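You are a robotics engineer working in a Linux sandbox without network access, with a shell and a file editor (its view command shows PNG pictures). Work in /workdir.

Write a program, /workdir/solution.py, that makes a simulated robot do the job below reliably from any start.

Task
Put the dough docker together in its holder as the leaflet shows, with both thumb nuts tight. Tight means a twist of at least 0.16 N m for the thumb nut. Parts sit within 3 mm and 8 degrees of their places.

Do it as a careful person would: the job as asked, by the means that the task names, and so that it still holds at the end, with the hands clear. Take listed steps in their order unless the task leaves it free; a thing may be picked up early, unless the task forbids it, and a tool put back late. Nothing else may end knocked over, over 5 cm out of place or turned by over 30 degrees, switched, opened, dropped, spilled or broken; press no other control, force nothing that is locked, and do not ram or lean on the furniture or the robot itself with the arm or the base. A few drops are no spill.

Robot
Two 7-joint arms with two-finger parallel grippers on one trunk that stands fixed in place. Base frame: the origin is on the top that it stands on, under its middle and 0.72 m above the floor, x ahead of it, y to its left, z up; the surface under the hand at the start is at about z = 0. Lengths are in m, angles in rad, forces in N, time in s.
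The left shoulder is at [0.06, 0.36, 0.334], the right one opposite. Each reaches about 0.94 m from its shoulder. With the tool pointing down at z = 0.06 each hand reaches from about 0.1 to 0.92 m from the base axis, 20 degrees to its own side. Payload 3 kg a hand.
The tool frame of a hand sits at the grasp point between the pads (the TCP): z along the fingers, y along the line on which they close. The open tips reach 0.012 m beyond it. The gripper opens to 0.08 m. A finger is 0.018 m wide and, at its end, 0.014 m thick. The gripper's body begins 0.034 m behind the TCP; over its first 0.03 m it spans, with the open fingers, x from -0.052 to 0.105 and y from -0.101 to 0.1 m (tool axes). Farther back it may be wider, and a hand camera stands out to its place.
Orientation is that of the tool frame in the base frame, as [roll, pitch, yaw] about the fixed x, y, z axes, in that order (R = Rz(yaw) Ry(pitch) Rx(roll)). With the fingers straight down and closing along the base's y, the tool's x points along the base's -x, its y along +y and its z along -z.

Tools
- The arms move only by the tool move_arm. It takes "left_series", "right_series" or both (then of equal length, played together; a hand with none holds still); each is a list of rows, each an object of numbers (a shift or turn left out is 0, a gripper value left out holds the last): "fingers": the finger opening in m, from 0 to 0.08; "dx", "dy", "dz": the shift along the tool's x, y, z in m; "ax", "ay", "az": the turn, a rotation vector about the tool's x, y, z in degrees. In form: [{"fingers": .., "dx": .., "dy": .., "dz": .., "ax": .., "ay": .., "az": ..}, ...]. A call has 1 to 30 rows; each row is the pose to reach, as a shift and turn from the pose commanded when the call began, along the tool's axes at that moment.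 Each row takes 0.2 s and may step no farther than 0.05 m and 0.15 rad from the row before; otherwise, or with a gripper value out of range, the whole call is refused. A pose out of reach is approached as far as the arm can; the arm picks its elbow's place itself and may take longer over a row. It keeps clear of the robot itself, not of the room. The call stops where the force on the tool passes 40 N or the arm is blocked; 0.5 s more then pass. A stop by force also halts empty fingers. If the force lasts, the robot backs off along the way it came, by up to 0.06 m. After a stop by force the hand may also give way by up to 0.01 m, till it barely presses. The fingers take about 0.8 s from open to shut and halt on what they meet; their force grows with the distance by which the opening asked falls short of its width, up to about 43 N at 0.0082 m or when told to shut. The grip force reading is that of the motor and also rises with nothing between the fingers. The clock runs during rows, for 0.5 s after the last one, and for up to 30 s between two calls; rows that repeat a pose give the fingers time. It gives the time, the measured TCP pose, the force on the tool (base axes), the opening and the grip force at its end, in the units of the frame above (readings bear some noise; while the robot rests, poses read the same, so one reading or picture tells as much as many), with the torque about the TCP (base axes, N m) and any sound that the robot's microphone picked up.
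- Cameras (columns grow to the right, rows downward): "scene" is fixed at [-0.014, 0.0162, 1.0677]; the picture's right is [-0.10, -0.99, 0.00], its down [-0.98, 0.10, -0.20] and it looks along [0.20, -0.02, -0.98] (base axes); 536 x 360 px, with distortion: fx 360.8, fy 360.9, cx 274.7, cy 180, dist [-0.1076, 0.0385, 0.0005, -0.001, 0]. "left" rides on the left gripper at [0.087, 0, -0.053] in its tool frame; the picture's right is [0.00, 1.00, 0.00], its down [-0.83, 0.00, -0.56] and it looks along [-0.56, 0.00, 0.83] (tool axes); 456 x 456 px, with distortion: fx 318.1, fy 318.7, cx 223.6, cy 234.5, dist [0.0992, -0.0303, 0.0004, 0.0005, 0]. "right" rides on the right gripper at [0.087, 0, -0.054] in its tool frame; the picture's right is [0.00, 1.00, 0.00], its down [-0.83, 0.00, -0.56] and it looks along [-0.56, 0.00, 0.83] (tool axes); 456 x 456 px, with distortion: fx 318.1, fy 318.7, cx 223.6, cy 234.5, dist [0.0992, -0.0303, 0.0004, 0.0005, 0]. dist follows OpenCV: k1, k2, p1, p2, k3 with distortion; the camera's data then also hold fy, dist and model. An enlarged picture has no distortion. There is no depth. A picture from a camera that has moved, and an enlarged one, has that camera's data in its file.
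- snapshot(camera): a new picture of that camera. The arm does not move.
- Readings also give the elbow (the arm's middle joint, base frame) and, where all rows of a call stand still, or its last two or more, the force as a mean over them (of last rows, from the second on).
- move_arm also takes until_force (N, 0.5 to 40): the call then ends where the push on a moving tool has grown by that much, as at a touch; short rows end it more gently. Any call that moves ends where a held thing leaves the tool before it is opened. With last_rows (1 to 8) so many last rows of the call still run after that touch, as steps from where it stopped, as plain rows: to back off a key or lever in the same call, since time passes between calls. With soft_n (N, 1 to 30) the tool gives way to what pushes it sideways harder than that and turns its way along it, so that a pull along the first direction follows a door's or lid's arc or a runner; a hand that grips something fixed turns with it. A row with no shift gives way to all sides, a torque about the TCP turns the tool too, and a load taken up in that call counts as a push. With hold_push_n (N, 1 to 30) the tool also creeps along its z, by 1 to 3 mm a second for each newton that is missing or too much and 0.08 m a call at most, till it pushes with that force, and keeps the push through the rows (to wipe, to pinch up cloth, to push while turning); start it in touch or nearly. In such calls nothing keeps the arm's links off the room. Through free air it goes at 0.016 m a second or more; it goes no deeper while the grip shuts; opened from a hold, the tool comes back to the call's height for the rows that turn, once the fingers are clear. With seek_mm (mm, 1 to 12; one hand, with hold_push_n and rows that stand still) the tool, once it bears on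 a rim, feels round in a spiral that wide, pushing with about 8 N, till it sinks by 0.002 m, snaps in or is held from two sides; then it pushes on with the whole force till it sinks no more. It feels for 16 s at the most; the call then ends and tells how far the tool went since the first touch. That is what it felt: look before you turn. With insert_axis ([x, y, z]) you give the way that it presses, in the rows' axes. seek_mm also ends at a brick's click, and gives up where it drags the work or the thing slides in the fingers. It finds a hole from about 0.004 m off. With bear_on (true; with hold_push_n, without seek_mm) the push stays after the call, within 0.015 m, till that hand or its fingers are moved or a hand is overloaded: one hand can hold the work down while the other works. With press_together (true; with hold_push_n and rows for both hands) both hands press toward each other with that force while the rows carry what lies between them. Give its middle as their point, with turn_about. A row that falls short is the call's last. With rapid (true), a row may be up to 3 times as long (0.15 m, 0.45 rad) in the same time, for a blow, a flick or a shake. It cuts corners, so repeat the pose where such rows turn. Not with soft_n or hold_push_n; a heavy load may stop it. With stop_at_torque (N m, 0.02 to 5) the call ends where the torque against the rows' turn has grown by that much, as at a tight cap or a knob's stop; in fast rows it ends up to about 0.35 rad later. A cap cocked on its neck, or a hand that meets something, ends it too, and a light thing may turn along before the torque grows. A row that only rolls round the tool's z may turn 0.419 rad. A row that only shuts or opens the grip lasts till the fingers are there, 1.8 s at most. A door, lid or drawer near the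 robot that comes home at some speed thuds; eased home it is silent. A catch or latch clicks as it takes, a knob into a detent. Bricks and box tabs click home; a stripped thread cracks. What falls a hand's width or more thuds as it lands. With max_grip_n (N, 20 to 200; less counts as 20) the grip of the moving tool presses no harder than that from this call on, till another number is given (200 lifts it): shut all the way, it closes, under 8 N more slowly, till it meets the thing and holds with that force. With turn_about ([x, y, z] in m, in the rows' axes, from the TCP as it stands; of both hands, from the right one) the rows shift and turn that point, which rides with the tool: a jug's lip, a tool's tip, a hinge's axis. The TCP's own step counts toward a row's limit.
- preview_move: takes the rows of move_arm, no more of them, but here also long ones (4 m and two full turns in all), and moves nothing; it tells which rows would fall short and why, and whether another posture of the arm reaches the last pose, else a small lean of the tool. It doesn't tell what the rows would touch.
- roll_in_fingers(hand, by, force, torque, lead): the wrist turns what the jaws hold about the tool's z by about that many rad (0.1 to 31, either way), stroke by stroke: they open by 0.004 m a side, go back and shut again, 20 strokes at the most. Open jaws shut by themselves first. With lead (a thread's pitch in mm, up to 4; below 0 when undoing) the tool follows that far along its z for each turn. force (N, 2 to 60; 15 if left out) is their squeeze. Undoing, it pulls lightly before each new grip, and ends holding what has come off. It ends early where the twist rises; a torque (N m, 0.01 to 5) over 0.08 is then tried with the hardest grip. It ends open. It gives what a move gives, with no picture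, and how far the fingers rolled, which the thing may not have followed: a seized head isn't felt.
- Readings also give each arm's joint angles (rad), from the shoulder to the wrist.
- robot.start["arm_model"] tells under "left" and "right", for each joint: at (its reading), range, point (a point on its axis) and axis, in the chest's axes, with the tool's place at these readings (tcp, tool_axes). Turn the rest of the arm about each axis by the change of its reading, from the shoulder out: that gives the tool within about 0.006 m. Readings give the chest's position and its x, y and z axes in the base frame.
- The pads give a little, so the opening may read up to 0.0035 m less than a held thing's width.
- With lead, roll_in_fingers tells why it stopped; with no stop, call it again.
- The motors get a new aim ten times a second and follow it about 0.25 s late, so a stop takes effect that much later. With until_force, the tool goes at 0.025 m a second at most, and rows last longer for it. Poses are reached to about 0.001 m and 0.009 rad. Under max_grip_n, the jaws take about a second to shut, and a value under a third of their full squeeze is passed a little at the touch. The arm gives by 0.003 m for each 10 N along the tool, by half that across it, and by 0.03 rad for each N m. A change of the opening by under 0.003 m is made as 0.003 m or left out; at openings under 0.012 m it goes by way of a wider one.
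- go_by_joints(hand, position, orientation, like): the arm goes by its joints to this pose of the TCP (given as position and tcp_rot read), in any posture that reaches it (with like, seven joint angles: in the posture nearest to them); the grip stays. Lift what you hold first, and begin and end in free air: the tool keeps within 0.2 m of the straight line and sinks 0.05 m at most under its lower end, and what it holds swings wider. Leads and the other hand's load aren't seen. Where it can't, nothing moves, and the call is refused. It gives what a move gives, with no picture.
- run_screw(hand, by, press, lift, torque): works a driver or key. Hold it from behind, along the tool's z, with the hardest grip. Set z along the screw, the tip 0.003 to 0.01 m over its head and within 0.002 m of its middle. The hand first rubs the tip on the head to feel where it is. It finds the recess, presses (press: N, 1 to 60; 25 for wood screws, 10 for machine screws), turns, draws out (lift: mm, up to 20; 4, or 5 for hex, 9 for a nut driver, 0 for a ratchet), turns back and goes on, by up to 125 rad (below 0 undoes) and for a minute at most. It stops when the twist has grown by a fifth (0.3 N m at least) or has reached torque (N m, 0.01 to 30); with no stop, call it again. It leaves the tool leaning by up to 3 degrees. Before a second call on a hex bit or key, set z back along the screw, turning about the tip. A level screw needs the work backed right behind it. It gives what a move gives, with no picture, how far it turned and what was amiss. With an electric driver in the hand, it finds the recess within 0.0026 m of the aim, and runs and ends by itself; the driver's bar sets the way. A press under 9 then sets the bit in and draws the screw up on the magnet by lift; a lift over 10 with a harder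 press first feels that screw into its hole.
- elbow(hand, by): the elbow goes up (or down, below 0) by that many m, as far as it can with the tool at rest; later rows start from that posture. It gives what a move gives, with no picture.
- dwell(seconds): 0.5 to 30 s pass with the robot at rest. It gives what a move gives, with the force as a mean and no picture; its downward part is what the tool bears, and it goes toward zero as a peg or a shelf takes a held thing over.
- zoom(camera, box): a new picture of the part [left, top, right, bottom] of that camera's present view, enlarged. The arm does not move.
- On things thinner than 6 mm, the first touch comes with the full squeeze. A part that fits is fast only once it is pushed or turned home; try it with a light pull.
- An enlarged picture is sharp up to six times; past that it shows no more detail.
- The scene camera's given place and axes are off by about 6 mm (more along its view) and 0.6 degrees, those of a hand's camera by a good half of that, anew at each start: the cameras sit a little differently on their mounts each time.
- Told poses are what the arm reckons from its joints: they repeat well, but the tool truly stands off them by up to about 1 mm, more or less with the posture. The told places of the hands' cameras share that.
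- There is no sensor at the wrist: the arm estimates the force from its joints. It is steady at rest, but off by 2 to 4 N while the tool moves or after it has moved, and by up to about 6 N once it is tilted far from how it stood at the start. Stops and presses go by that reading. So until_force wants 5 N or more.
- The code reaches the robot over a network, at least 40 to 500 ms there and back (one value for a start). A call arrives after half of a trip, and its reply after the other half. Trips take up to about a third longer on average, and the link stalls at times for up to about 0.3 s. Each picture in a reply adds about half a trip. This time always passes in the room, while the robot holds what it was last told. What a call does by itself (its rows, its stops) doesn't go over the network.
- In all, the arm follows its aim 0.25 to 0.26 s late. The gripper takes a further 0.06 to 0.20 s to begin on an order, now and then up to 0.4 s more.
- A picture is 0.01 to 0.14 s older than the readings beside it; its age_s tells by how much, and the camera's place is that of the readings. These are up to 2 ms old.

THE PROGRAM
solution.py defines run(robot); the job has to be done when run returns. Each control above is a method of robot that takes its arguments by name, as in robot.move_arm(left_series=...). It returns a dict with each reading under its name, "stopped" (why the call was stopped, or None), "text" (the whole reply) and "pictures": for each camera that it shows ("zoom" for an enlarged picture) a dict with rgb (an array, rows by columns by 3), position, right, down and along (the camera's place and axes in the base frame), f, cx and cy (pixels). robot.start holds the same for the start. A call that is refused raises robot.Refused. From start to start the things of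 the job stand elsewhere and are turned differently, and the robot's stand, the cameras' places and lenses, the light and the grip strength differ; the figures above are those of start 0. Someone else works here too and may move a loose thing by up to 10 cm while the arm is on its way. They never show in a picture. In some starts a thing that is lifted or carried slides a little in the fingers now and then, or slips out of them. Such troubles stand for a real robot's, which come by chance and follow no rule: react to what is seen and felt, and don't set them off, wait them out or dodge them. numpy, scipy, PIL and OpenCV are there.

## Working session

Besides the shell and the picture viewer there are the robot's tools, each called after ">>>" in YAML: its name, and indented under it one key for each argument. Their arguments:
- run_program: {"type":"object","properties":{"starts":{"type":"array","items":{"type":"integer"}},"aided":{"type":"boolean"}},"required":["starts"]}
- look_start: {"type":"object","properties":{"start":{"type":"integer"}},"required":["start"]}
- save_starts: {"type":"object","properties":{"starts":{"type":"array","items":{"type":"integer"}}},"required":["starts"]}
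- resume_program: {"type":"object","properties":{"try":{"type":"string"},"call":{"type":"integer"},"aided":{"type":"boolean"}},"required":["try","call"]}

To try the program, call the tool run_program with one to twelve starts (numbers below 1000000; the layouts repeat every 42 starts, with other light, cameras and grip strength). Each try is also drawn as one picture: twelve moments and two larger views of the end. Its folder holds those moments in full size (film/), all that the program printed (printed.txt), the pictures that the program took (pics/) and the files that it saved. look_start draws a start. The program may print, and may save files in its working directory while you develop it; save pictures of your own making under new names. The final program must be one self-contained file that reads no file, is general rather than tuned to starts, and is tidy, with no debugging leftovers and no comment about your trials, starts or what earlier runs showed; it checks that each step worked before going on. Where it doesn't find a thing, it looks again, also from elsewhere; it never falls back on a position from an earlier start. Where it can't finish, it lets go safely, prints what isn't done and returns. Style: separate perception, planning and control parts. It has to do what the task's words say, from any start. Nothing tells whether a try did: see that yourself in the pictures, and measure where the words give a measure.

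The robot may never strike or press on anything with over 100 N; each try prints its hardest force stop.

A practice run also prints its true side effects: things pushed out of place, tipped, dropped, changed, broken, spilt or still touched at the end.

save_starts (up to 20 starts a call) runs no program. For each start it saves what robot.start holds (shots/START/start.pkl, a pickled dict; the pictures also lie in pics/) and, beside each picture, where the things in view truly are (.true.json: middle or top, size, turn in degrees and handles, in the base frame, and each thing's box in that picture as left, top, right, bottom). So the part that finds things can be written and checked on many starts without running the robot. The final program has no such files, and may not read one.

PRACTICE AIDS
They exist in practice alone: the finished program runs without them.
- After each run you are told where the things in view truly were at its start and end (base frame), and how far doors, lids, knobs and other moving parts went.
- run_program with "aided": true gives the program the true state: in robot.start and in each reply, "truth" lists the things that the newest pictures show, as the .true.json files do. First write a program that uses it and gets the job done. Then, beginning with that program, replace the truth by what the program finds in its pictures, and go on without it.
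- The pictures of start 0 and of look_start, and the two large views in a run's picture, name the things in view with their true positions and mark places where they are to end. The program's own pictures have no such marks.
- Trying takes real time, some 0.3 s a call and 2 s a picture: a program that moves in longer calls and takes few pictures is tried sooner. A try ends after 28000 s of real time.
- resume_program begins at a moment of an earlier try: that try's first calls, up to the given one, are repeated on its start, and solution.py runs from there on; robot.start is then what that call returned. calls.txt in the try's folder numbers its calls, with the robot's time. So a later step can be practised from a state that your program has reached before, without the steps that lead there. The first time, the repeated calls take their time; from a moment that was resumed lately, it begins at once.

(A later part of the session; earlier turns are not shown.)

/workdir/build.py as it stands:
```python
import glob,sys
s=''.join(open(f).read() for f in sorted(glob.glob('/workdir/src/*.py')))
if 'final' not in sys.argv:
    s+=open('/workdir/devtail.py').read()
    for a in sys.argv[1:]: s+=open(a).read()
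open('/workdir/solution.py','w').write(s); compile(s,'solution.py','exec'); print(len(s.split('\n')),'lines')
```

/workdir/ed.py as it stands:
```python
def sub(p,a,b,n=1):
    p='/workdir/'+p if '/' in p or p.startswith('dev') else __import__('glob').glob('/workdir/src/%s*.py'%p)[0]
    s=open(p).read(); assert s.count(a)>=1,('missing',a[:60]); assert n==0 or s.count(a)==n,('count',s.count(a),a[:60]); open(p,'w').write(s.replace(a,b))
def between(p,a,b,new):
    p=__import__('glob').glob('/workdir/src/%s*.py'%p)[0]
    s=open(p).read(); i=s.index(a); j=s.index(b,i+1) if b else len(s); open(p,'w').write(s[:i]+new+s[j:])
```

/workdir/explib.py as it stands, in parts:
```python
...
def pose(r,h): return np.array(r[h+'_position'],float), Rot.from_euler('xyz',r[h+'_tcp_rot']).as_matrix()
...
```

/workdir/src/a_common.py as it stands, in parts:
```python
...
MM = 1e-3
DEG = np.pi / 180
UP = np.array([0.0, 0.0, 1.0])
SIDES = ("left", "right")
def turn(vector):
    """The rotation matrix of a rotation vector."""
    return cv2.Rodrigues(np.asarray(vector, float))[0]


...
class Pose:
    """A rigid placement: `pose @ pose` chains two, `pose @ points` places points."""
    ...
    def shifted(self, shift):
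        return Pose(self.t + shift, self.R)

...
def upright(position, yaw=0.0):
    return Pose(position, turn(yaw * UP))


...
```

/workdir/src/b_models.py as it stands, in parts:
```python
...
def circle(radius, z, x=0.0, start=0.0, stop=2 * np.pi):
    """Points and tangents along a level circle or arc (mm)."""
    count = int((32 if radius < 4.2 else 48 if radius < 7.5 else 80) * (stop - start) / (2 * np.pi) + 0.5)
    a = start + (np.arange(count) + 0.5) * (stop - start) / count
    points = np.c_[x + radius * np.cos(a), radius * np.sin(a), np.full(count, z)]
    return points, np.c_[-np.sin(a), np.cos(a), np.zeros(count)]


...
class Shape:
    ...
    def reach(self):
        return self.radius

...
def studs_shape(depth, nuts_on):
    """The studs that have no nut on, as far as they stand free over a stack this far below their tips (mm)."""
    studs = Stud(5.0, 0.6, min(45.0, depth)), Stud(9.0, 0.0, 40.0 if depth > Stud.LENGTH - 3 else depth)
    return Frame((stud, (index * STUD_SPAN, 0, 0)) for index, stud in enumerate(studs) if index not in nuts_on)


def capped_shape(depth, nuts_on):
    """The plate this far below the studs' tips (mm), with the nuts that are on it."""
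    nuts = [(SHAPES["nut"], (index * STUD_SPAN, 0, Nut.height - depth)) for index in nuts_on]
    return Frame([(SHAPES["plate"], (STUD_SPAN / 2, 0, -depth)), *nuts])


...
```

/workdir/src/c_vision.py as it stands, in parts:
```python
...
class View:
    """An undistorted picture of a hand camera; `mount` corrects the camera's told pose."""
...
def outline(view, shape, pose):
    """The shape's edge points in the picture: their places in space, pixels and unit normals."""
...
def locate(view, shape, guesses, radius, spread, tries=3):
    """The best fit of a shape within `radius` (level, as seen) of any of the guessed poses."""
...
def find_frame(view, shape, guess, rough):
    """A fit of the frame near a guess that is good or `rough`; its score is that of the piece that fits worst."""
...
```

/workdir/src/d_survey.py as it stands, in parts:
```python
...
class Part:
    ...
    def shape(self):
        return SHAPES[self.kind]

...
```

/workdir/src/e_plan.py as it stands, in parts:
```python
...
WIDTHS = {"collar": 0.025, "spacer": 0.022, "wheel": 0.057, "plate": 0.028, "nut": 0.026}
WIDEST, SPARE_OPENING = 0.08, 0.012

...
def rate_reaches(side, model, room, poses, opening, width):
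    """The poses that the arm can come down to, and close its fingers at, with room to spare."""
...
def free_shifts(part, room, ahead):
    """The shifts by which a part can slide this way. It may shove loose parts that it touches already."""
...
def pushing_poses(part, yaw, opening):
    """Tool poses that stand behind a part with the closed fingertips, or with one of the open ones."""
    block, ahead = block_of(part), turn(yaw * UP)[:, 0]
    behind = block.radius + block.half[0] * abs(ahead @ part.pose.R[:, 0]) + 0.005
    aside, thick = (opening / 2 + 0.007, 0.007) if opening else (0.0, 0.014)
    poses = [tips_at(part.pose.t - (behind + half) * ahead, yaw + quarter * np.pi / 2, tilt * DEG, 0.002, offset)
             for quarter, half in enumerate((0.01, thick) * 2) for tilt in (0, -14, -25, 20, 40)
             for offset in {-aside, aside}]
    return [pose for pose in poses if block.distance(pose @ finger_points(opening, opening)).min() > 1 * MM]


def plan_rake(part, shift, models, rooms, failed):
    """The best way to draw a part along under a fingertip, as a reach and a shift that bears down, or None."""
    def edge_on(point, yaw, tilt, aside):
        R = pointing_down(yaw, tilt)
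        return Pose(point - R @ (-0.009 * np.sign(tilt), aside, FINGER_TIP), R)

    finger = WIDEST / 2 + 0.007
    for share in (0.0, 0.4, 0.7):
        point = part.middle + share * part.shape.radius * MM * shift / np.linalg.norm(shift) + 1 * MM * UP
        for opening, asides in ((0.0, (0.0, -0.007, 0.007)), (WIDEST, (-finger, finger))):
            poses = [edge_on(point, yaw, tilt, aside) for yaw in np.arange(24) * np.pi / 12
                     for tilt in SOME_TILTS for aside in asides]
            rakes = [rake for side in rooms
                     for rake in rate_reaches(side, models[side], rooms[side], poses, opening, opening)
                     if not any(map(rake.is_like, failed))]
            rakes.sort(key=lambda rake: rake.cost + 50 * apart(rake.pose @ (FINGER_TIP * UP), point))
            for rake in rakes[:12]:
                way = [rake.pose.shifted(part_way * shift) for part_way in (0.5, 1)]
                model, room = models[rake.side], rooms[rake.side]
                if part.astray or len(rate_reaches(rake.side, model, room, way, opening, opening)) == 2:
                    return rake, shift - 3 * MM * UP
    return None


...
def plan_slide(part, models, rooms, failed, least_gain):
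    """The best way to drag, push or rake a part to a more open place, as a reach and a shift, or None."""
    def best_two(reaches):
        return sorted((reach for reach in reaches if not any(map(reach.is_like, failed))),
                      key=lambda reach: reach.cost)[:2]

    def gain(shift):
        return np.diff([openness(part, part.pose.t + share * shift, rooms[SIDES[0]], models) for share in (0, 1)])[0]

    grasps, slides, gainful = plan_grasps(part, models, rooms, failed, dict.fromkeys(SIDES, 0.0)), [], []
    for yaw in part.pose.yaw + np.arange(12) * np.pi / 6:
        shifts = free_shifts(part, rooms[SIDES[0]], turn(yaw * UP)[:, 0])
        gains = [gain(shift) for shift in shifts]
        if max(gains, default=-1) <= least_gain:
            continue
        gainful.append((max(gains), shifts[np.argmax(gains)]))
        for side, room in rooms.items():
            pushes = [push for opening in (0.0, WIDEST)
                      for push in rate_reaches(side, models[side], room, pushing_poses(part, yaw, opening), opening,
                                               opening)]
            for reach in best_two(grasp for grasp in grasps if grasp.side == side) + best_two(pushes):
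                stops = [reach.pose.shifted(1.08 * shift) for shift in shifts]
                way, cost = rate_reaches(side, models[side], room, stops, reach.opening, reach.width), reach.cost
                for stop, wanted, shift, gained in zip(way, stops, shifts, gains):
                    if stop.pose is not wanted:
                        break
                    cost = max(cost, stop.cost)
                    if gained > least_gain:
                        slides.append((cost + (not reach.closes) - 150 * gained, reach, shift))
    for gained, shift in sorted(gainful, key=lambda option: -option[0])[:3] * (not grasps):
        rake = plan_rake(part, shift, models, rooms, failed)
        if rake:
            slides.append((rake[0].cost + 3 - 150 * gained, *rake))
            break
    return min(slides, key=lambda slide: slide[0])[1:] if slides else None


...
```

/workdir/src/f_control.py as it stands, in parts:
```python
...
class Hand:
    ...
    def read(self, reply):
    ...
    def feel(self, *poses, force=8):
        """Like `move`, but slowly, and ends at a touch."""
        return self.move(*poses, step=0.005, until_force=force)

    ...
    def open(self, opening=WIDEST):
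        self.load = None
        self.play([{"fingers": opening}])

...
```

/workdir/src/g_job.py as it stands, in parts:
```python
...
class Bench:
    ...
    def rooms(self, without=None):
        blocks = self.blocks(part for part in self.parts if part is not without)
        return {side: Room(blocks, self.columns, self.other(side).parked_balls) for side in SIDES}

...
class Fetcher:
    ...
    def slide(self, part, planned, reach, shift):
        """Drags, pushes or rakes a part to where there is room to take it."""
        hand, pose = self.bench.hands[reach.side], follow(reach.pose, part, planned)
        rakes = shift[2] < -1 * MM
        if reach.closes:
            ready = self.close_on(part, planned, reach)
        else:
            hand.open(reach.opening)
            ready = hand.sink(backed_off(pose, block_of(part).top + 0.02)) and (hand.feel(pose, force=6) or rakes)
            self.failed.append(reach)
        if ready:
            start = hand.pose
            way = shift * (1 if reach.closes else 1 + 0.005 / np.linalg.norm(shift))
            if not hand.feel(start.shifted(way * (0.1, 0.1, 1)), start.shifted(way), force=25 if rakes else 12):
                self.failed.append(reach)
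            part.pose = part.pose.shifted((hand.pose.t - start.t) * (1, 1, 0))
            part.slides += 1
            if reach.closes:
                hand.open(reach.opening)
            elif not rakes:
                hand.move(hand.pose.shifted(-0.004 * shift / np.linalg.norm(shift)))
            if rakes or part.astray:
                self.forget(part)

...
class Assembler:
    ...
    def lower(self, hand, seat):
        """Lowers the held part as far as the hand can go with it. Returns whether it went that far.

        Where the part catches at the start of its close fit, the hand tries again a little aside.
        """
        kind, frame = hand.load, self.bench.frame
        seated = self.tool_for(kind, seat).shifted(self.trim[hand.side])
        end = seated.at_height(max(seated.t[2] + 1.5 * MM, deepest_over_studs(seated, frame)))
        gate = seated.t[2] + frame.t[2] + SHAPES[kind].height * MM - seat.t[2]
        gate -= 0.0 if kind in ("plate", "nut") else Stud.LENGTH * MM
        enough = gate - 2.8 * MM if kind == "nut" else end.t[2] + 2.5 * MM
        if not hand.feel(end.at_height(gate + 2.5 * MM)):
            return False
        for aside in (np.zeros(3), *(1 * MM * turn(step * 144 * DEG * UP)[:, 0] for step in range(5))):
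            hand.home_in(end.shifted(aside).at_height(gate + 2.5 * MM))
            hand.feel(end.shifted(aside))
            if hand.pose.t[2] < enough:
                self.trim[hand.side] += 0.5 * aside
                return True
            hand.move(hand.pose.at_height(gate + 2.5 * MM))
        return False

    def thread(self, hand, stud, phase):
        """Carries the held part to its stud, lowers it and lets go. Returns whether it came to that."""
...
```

```bash
cd /workdir && python3 - <<'EOF'
from ed import *
sub('g','''        Where the part catches at the start of its close fit, the hand tries again a little aside.
''','''        Where the part catches at the start of its close fit, the hand tries again a little aside.
        A nut has to be felt to meet its thread.
''')
sub('g','''            hand.feel(end.shifted(aside))
            if hand.pose.t[2] < enough:''','''            if hand.feel(end.shifted(aside)) and kind == "nut":
                return False
            if hand.pose.t[2] < enough:''')
sub('g','''            way = shift * (1 if reach.closes else 1 + 0.005 / np.linalg.norm(shift))
            if not hand.feel(start.shifted(way * (0.1, 0.1, 1)), start.shifted(way), force=25 if rakes else 12):''',
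'''            if not hand.feel(start.shifted(shift * (0.1, 0.1, 1)), start.shifted(shift), force=25 if rakes else 12):''')
sub('e','''                stops = [reach.pose.shifted(1.08 * shift) for shift in shifts]
''','''                run_up = PUSH_GAP * (not reach.closes) * ahead
                stops = [reach.pose.shifted(shift + run_up + 2 * MM * ahead) for shift in shifts]
''')
sub('e','''slides.append((cost + (not reach.closes) - 150 * gained, reach, shift))''','''slides.append((cost + (not reach.closes) - 150 * gained, reach, shift + run_up))''')
sub('e','''    for yaw in part.pose.yaw + np.arange(12) * np.pi / 6:
        shifts = free_shifts(part, rooms[SIDES[0]], turn(yaw * UP)[:, 0])
''','''    for yaw in part.pose.yaw + np.arange(12) * np.pi / 6:
        ahead = turn(yaw * UP)[:, 0]
        shifts = free_shifts(part, rooms[SIDES[0]], ahead)
''')
sub('e','''abs(ahead @ part.pose.R[:, 0]) + 0.005''','''abs(ahead @ part.pose.R[:, 0]) + PUSH_GAP''')
sub('e','''WIDEST, SPARE_OPENING = 0.08, 0.012''','''WIDEST, SPARE_OPENING, PUSH_GAP = 0.08, 0.012, 0.005''')
sub('e','''    finger = WIDEST / 2 + 0.007
    for share in (0.0, 0.4, 0.7):
        point = part.middle + share * part.shape.radius * MM * shift / np.linalg.norm(shift) + 1 * MM * UP
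''','''    finger, ahead = WIDEST / 2 + 0.007, shift / np.linalg.norm(shift)
    for share in (0.0, 0.4, 0.7):
        point = part.middle + share * part.shape.radius * MM * ahead + 1 * MM * UP
''')
sub('e','''way = [rake.pose.shifted(part_way * shift) for part_way in (0.5, 1)]''','''way = [rake.pose.shifted(shift / 2), rake.pose.shifted(shift + 4 * MM * ahead)]''')
sub('e','''"""The best way to drag, push or rake a part to a more open place, as a reach and a shift, or None."""''','''"""The best way to drag, push or rake a part to a more open place, as a reach and the hand's shift, or None."""''')
sub('e','''            pushes = [push for opening in (0.0, WIDEST)
                      for push in rate_reaches(side, models[side], room, pushing_poses(part, yaw, opening), opening,
                                               opening)]''','''            pushes = [push for opening in (0.0, WIDEST) for push
                      in rate_reaches(side, models[side], room, pushing_poses(part, yaw, opening), opening, opening)]''')
EOF
awk 'length>120 {print FILENAME":"FNR": ("length") "$0}' src/*.py; python3 build.py; cat t20.py; cat t22.py; sed -n 384,470p runs/037_start46/dev.log | sed 's/ q \[[^]]*\]//' | cut -c1-200 | grep "best_way \|news\|put_on"
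```

```text
2376 lines
from t6 import *
import time
def rs(g): return g and (g.side,np.round(g.pose.t*1e3).tolist(),round(heading(g.pose)/DEG),round(tilt_of(g.pose)/DEG),g.opening,round(float(g.cost),1))
def prep(run,s):
    b=rebuild(run,s)
    d=pickle.load(open('runs/%s/bench.pkl'%run,'rb')); b.frame=Pose(d['frame'][1].T@np.zeros(3)+d['frame'][0],d['frame'][1])
    for side, model in b.models.items():
        margin = margin_at_studs(model, Pose(b.frame.t, pointing_down(0))); b.strain[side] = shortfall(margin, 0.2) if margin > 0 else 2.0
    b.active='left'; return b,Fetcher(b)
if __name__=='__main__':
    b,F=prep('032_start4',4); b.stack_depth=0.05
    p=[p for p in b.parts if p.kind=='spacer' and p.pose.t[0]<0.13][0]
    b.parts=[p]+[q for q in b.parts if q.kind in('nut','plate')]
    for xy in ((0.1233,-0.2649),(0.1335,-0.2798),(0.06+0.104*0.6,-0.36+0.104*0.8),(0.06+0.106,-0.36),(0.06,-0.36+0.108),(0.06,0.36-0.108)):
        p.pose=upright([*xy,0.01]); t=time.time(); r=F.best_way(p); print(p.kind,p.pose.t.round(3),rs(r[0]),r[1],'%.1f'%(time.time()-t),flush=True)
    b,F=prep('032_start8',8); b.stack_depth=0.04
    w=[p for p in b.parts if p.kind=='wheel'][0]; w.pose=upright([0.4425,-0.0988,0.009],21.8*DEG)
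    b.parts=[w]+[q for q in b.parts if q.kind in('nut','plate') or (q.kind=='collar' and q.pose.t[0]>0.4)]
    for i in range(3):
        t=time.time(); r=F.best_way(w); print(w.kind,w.pose.t.round(3),rs(r[0]),r[1],'%.1f'%(time.time()-t),flush=True)
        if r[1] is None: break
        w.pose=w.pose.shifted(r[1]*(1,1,0))
from t20 import *
b,F=prep('032_start4',4); b.stack_depth=0.05
for kind in sys.argv[1:]:
  p=Part(kind,Pose(),1.0); b.parts=[p]
  for ang in (0,30,60,90):
    out=[]
    for D in ((0.1,0.104,0.108,0.112,0.116,0.12) if kind!='wheel' else (0.115,0.12,0.13,0.14)):
        p.pose=upright([0.06+D*np.cos(ang*DEG),-0.36+D*np.sin(ang*DEG),p.shape.height*MM]); r=F.best_way(p)
        out.append('--' if r[0] is None else ('G' if r[1] is None else 'R' if r[1][2]<0 else 'D' if r[0].closes else 'P')+'%.1f'%r[0].cost+('' if r[1] is None else '/%d'%(1e3*np.linalg.norm(r[1]))))
    print(kind,ang,out,flush=True)
 514.1 << put_on 
 514.1 >> put_on ['spacer', 0, 0.0]
 514.1 >> best_way []
 514.1 << best_way spacer [122.5, -263.0, 10.0] y-0.1 l0.0 -> right [171.7, -256.3, 20.7] h90.0 t48.0 o80 w80 cost 1.78 [ 0.04008623  0.06923218 -0.003     ]
 554.1 news [('spacer', 0.95, '[122.6, -265.8, 10.0] y-0.1 l0.0')] gone []
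 554.1 >> best_way []
 554.1 << best_way spacer [122.6, -265.8, 10.0] y-0.1 l0.0 -> left [92.0, -227.2, 20.9] h-135.0 t-30.0 o80 w80 cost 3.60 [ 0.04011164  0.06921746 -0.003     ]
 596.1 news [('spacer', 0.95, '[121.0, -259.3, 10.0] y-0.0 l0.0')] gone []
 596.1 >> best_way []
 596.1 << best_way spacer [121.0, -259.3, 10.0] y-0.0 l0.0 -> left [115.4, -233.2, 16.2] h25.0 t48.0 o80 w22 cost 6.07 None
```

```bash
cd /workdir && (timeout 280 python3 t20.py > /tmp/t20.txt 2>&1 & timeout 280 python3 t22.py spacer > /tmp/t22.txt 2>&1; wait); cat /tmp/t20.txt /tmp/t22.txt; python3 - <<'EOF'
import glob,pickle,numpy as np
src=''.join(open(f).read() for f in sorted(glob.glob('/workdir/src/[a-c]*.py'))); exec(src)
ims=[]
for n,g in ((604,(0.2798,0.0704,0.1633)),(605,(0.2798,0.0704,0.1633)),(662,(0.2798,0.0704,0.1637))):
    D=pickle.load(open('/workdir/runs/037_start48/v/%04d.pkl'%n,'rb')); view=View(D['pic'],Pose(*D['mount']))
    a=find_frame(view,capped_shape(10,[1]),upright(np.array(g)+(0.01,-0.012,0),0.05),True); print(n,'rough',a.score,a.pose.t*1e3)
    a=locate(view,capped_shape(10,[1]),[upright(g,-1.1*DEG)],0.004,(0.005,0.005,0.0003,0.015,0.015,0.03))
    b=locate(view,studs_shape(10,[1]),[a.pose],0.0007,(0.0005,0.0005,0.0003,0.015,0.015,0.015)); print(a.score,a.pose.t*1e3,b.score,b.pose.t*1e3)
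    im=np.ascontiguousarray((np.clip(view.image**2-0.01,0,1)*255).astype(np.uint8)[:,:,::-1])
    for s,c in ((capped_shape(10,[1]),(0,255,0)),(studs_shape(10,[1]),(0,0,255))):
        for p in outline(view,s,a.pose)[1]: cv2.circle(im,tuple(np.round(p*16).astype(int).tolist()),10,c,-1,cv2.LINE_AA,4)
    ims.append(im)
cv2.imwrite('/tmp/a.png',np.hstack(ims))
EOF
```

```text
spacer [ 0.123 -0.265  0.01 ] ('left', [93.0, -226.0, 21.0], -135, -30, 0.08, 3.4) [ 0.04        0.06928203 -0.003     ] 4.2
spacer [ 0.134 -0.28   0.01 ] ('left', [128.0, -231.0, 21.0], 15, 48, 0.08, 1.4) [ 0.06928203  0.04       -0.003     ] 3.6
spacer [ 0.122 -0.277  0.01 ] None None 3.2
spacer [ 0.166 -0.36   0.01 ] ('left', [196.0, -397.0, 21.0], 30, 48, 0.08, 1.9) [ 0.06928203  0.04       -0.003     ] 1.4
spacer [ 0.06  -0.252  0.01 ] ('right', [27.0, -222.0, 21.0], 60, 48, 0.08, 2.3) [ 0.06928203  0.04       -0.003     ] 3.8
spacer [0.06  0.252 0.01 ] ('left', [27.0, 222.0, 21.0], -60, 48, 0.08, 4.0) [ 0.06928203 -0.04       -0.003     ] 7.7
wheel [ 0.442 -0.099  0.009] ('right', [396.0, -106.0, 20.0], 105, -18, 0.08, 0.7) [-0.07427887 -0.02970943 -0.003     ] 6.9
wheel [ 0.368 -0.129  0.009] ('right', [368.0, -129.0, 14.0], 97, 0, 0.069, 0.4) None 0.5
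spacer 0 ['R2.7/80', 'R2.5/80', 'R2.7/80', 'R1.7/80', 'R1.2/80', 'G5.9']
spacer 30 ['R2.4/80', 'R2.2/80', 'R2.3/80', 'R1.3/80', 'R0.9/80', 'G5.7']
spacer 60 ['R2.4/80', 'R2.1/80', 'R2.3/80', 'R4.3/80', 'R4.2/80', 'G5.6']
spacer 90 ['--', '--', 'R2.3/80', 'R7.5/80', 'R7.8/80', 'G6.7']
604 rough 0.5917057861893447 [280.04934059  71.0676469  163.10895495]
0.7168151724546288 [280.08016192  71.14712104 163.27067586] 0.35388478354018915 [280.14585612  70.60659132 163.28499388]
605 rough 0.5723807414925005 [280.12655467  71.01093618 163.06204337]
0.7392286978267922 [280.14392175  71.10614956 163.27056381] 0.3371816936449989 [279.92257672  71.62070956 163.27992434]
662 rough 0.6288537134523863 [280.16894512  70.92162146 163.00359133]
0.8193024829020855 [280.16418701  71.05561193 163.61399337] 0.6817894391750777 [280.60978248  70.04753075 163.65292181]
```

View /tmp/a.png

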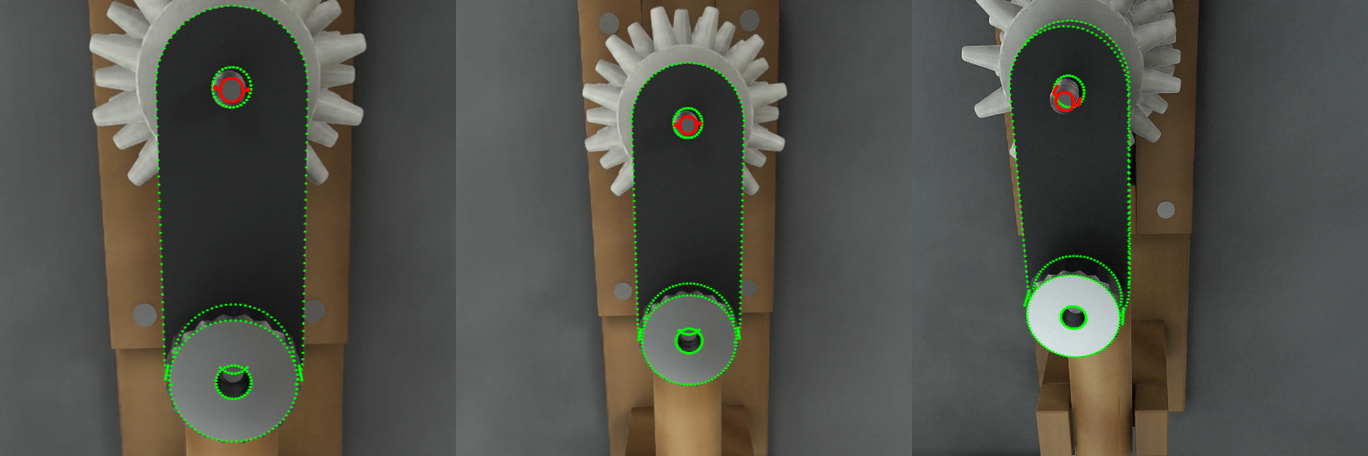

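```bash
cd /workdir && python3 - <<'EOF'
from ed import *
sub('e','''        rake = plan_rake(part, shift, models, rooms, failed)
''','''        rake = plan_rake(part, shift * min(1.0, 0.04 / np.linalg.norm(shift)), models, rooms, failed)
''')
EOF
python3 build.py; (timeout 280 python3 t20.py > /tmp/t20.txt 2>&1 & timeout 280 python3 t22.py spacer > /tmp/t22.txt 2>&1; wait); cat /tmp/t20.txt /tmp/t22.txt; grep -A22 "<< best_way.*-0.003" runs/033_start4/dev.log runs/034_start8/dev.log | sed 's/ q \[[^]]*\]//' | cut -c17-200 | grep "best_way \|until_force\|news" | head -30
```

```text
2376 lines
spacer [ 0.123 -0.265  0.01 ] ('left', [102.0, -223.0, 21.0], 30, 48, 0.08, 0.9) [ 0.02        0.03464102 -0.003     ] 2.2
spacer [ 0.134 -0.28   0.01 ] ('left', [126.0, -230.0, 21.0], 15, 48, 0.08, 1.5) [ 0.02        0.03464102 -0.003     ] 2.1
spacer [ 0.122 -0.277  0.01 ] ('left', [105.0, -228.0, 21.0], 30, 48, 0.08, 1.5) [ 0.02        0.03464102 -0.003     ] 1.9
spacer [ 0.166 -0.36   0.01 ] ('left', [196.0, -397.0, 21.0], 30, 48, 0.08, 1.9) [ 0.03464102  0.02       -0.003     ] 1.3
spacer [ 0.06  -0.252  0.01 ] ('right', [27.0, -222.0, 21.0], 60, 48, 0.08, 2.3) [ 0.03464102  0.02       -0.003     ] 3.7
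spacer [0.06  0.252 0.01 ] ('left', [27.0, 222.0, 21.0], -60, 48, 0.08, 4.0) [ 0.03464102 -0.02       -0.003     ] 7.9
wheel [ 0.442 -0.099  0.009] ('right', [396.0, -106.0, 20.0], 105, -18, 0.08, 0.7) [-0.03713943 -0.01485471 -0.003     ] 7.1
wheel [ 0.405 -0.114  0.009] ('right', [400.0, -116.0, 14.0], 112, 0, 0.08, 0.7) [-0.06035158 -0.02413891  0.        ] 5.7
wheel [ 0.345 -0.138  0.009] ('right', [345.0, -138.0, 14.0], 97, 0, 0.069, 0.8) None 1.7
spacer 0 ['R2.7/40', 'R2.5/40', 'R2.7/40', 'R1.7/40', 'R1.2/40', 'G5.9']
spacer 30 ['R2.4/40', 'R2.2/40', 'R2.3/40', 'R1.3/40', 'R0.9/40', 'G5.7']
spacer 60 ['R2.4/40', 'R2.2/40', 'R2.3/40', 'R1.3/40', 'R0.8/40', 'G5.6']
spacer 90 ['--', '--', 'R2.3/40', 'R7.5/40', 'R7.8/40', 'G6.7']
dev.log: 635.6 << best_way spacer [122.0, -263.8, 10.0] y-0.0 l0.0 -> left [91.3, -225.2, 20.9] h-135.0 t-30.0 o80 w80 cost 3.50 [ 0.04001163  0.06927532 -0.003     ]
dev.log- 669.4 #18 move l [92.5, -224.3, 25.5] h-134.9 t-29.9 w79.9 F [1.4, 1.1, 0.5] Mz 0.03 {'until_force': 6} stopped in row 3 (left hand): the force on the tool changed by as much 
dev.log- 673.7 #19 move l [135.5, -149.7, 21.9] h-134.9 t-29.9 w79.9 F [2.0, 0.2, -1.9] Mz -0.11 {'until_force': 25}  
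dev.log- 676.6 news [('spacer', 0.94, '[127.7, -254.3, 10.0] y0.0 l0.0')] gone []
dev.log- 676.6 >> best_way []
dev.log- 676.6 << best_way spacer [165.0, -189.2, 10.0] y-0.0 l0.0 -> left [166.9, -188.7, 15.3] h15.0 t14.0 o34 w22 cost 0.48 None
dev.log- 687.2 news [('plate', 0.98, '[438.7, -211.6, 9.0] y12.9 l0.0')] gone []
dev.log: 631.5 << best_way wheel [442.4, -97.7, 9.0] y21.7 l0.0 -> right [399.2, -117.0, 19.7] h120.0 t-18.0 o80 w80 cost 0.72 [-0.07430804 -0.02963639 -0.003     ]
dev.log- 661.7 #16 move r [399.5, -119.1, 26.9] h120.2 t-17.9 w79.8 F [-0.8, 0.4, 1.9] Mz 0.18 {'until_force': 6} stopped in row 2 (right hand): the force on the tool changed by as muc
dev.log- 665.9 #17 move r [320.6, -150.1, 24.0] h120.3 t-18.0 w80.1 F [1.1, 1.0, 1.0] Mz 0.21 {'until_force': 25}  
dev.log- 668.8 >> best_way []
dev.log- 668.8 << best_way wheel [363.5, -128.7, 9.0] y21.7 l0.0 -> right [363.5, -128.7, 13.5] h96.7 t0.0 o69 w57 cost 0.45 None
dev.log- 672.0 news [('nut', 0.99, '[272.6, -214.5, 16.0] y0.7 l0.0'), ('wheel', 0.88, '[412.3, -109.1, 9.0] y19.4 l0.0'), ('collar', 0.8, '[431.2, -142.1, 9.0] y-0.2 l0.0')] gone []
dev.log- 672.0 >> best_way []
dev.log- 672.0 << best_way wheel [363.5, -128.7, 9.0] y21.7 l0.0 -> left [365.2, -134.2, 15.3] h-143.3 t14.0 o80 w57 cost 2.42 None
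```

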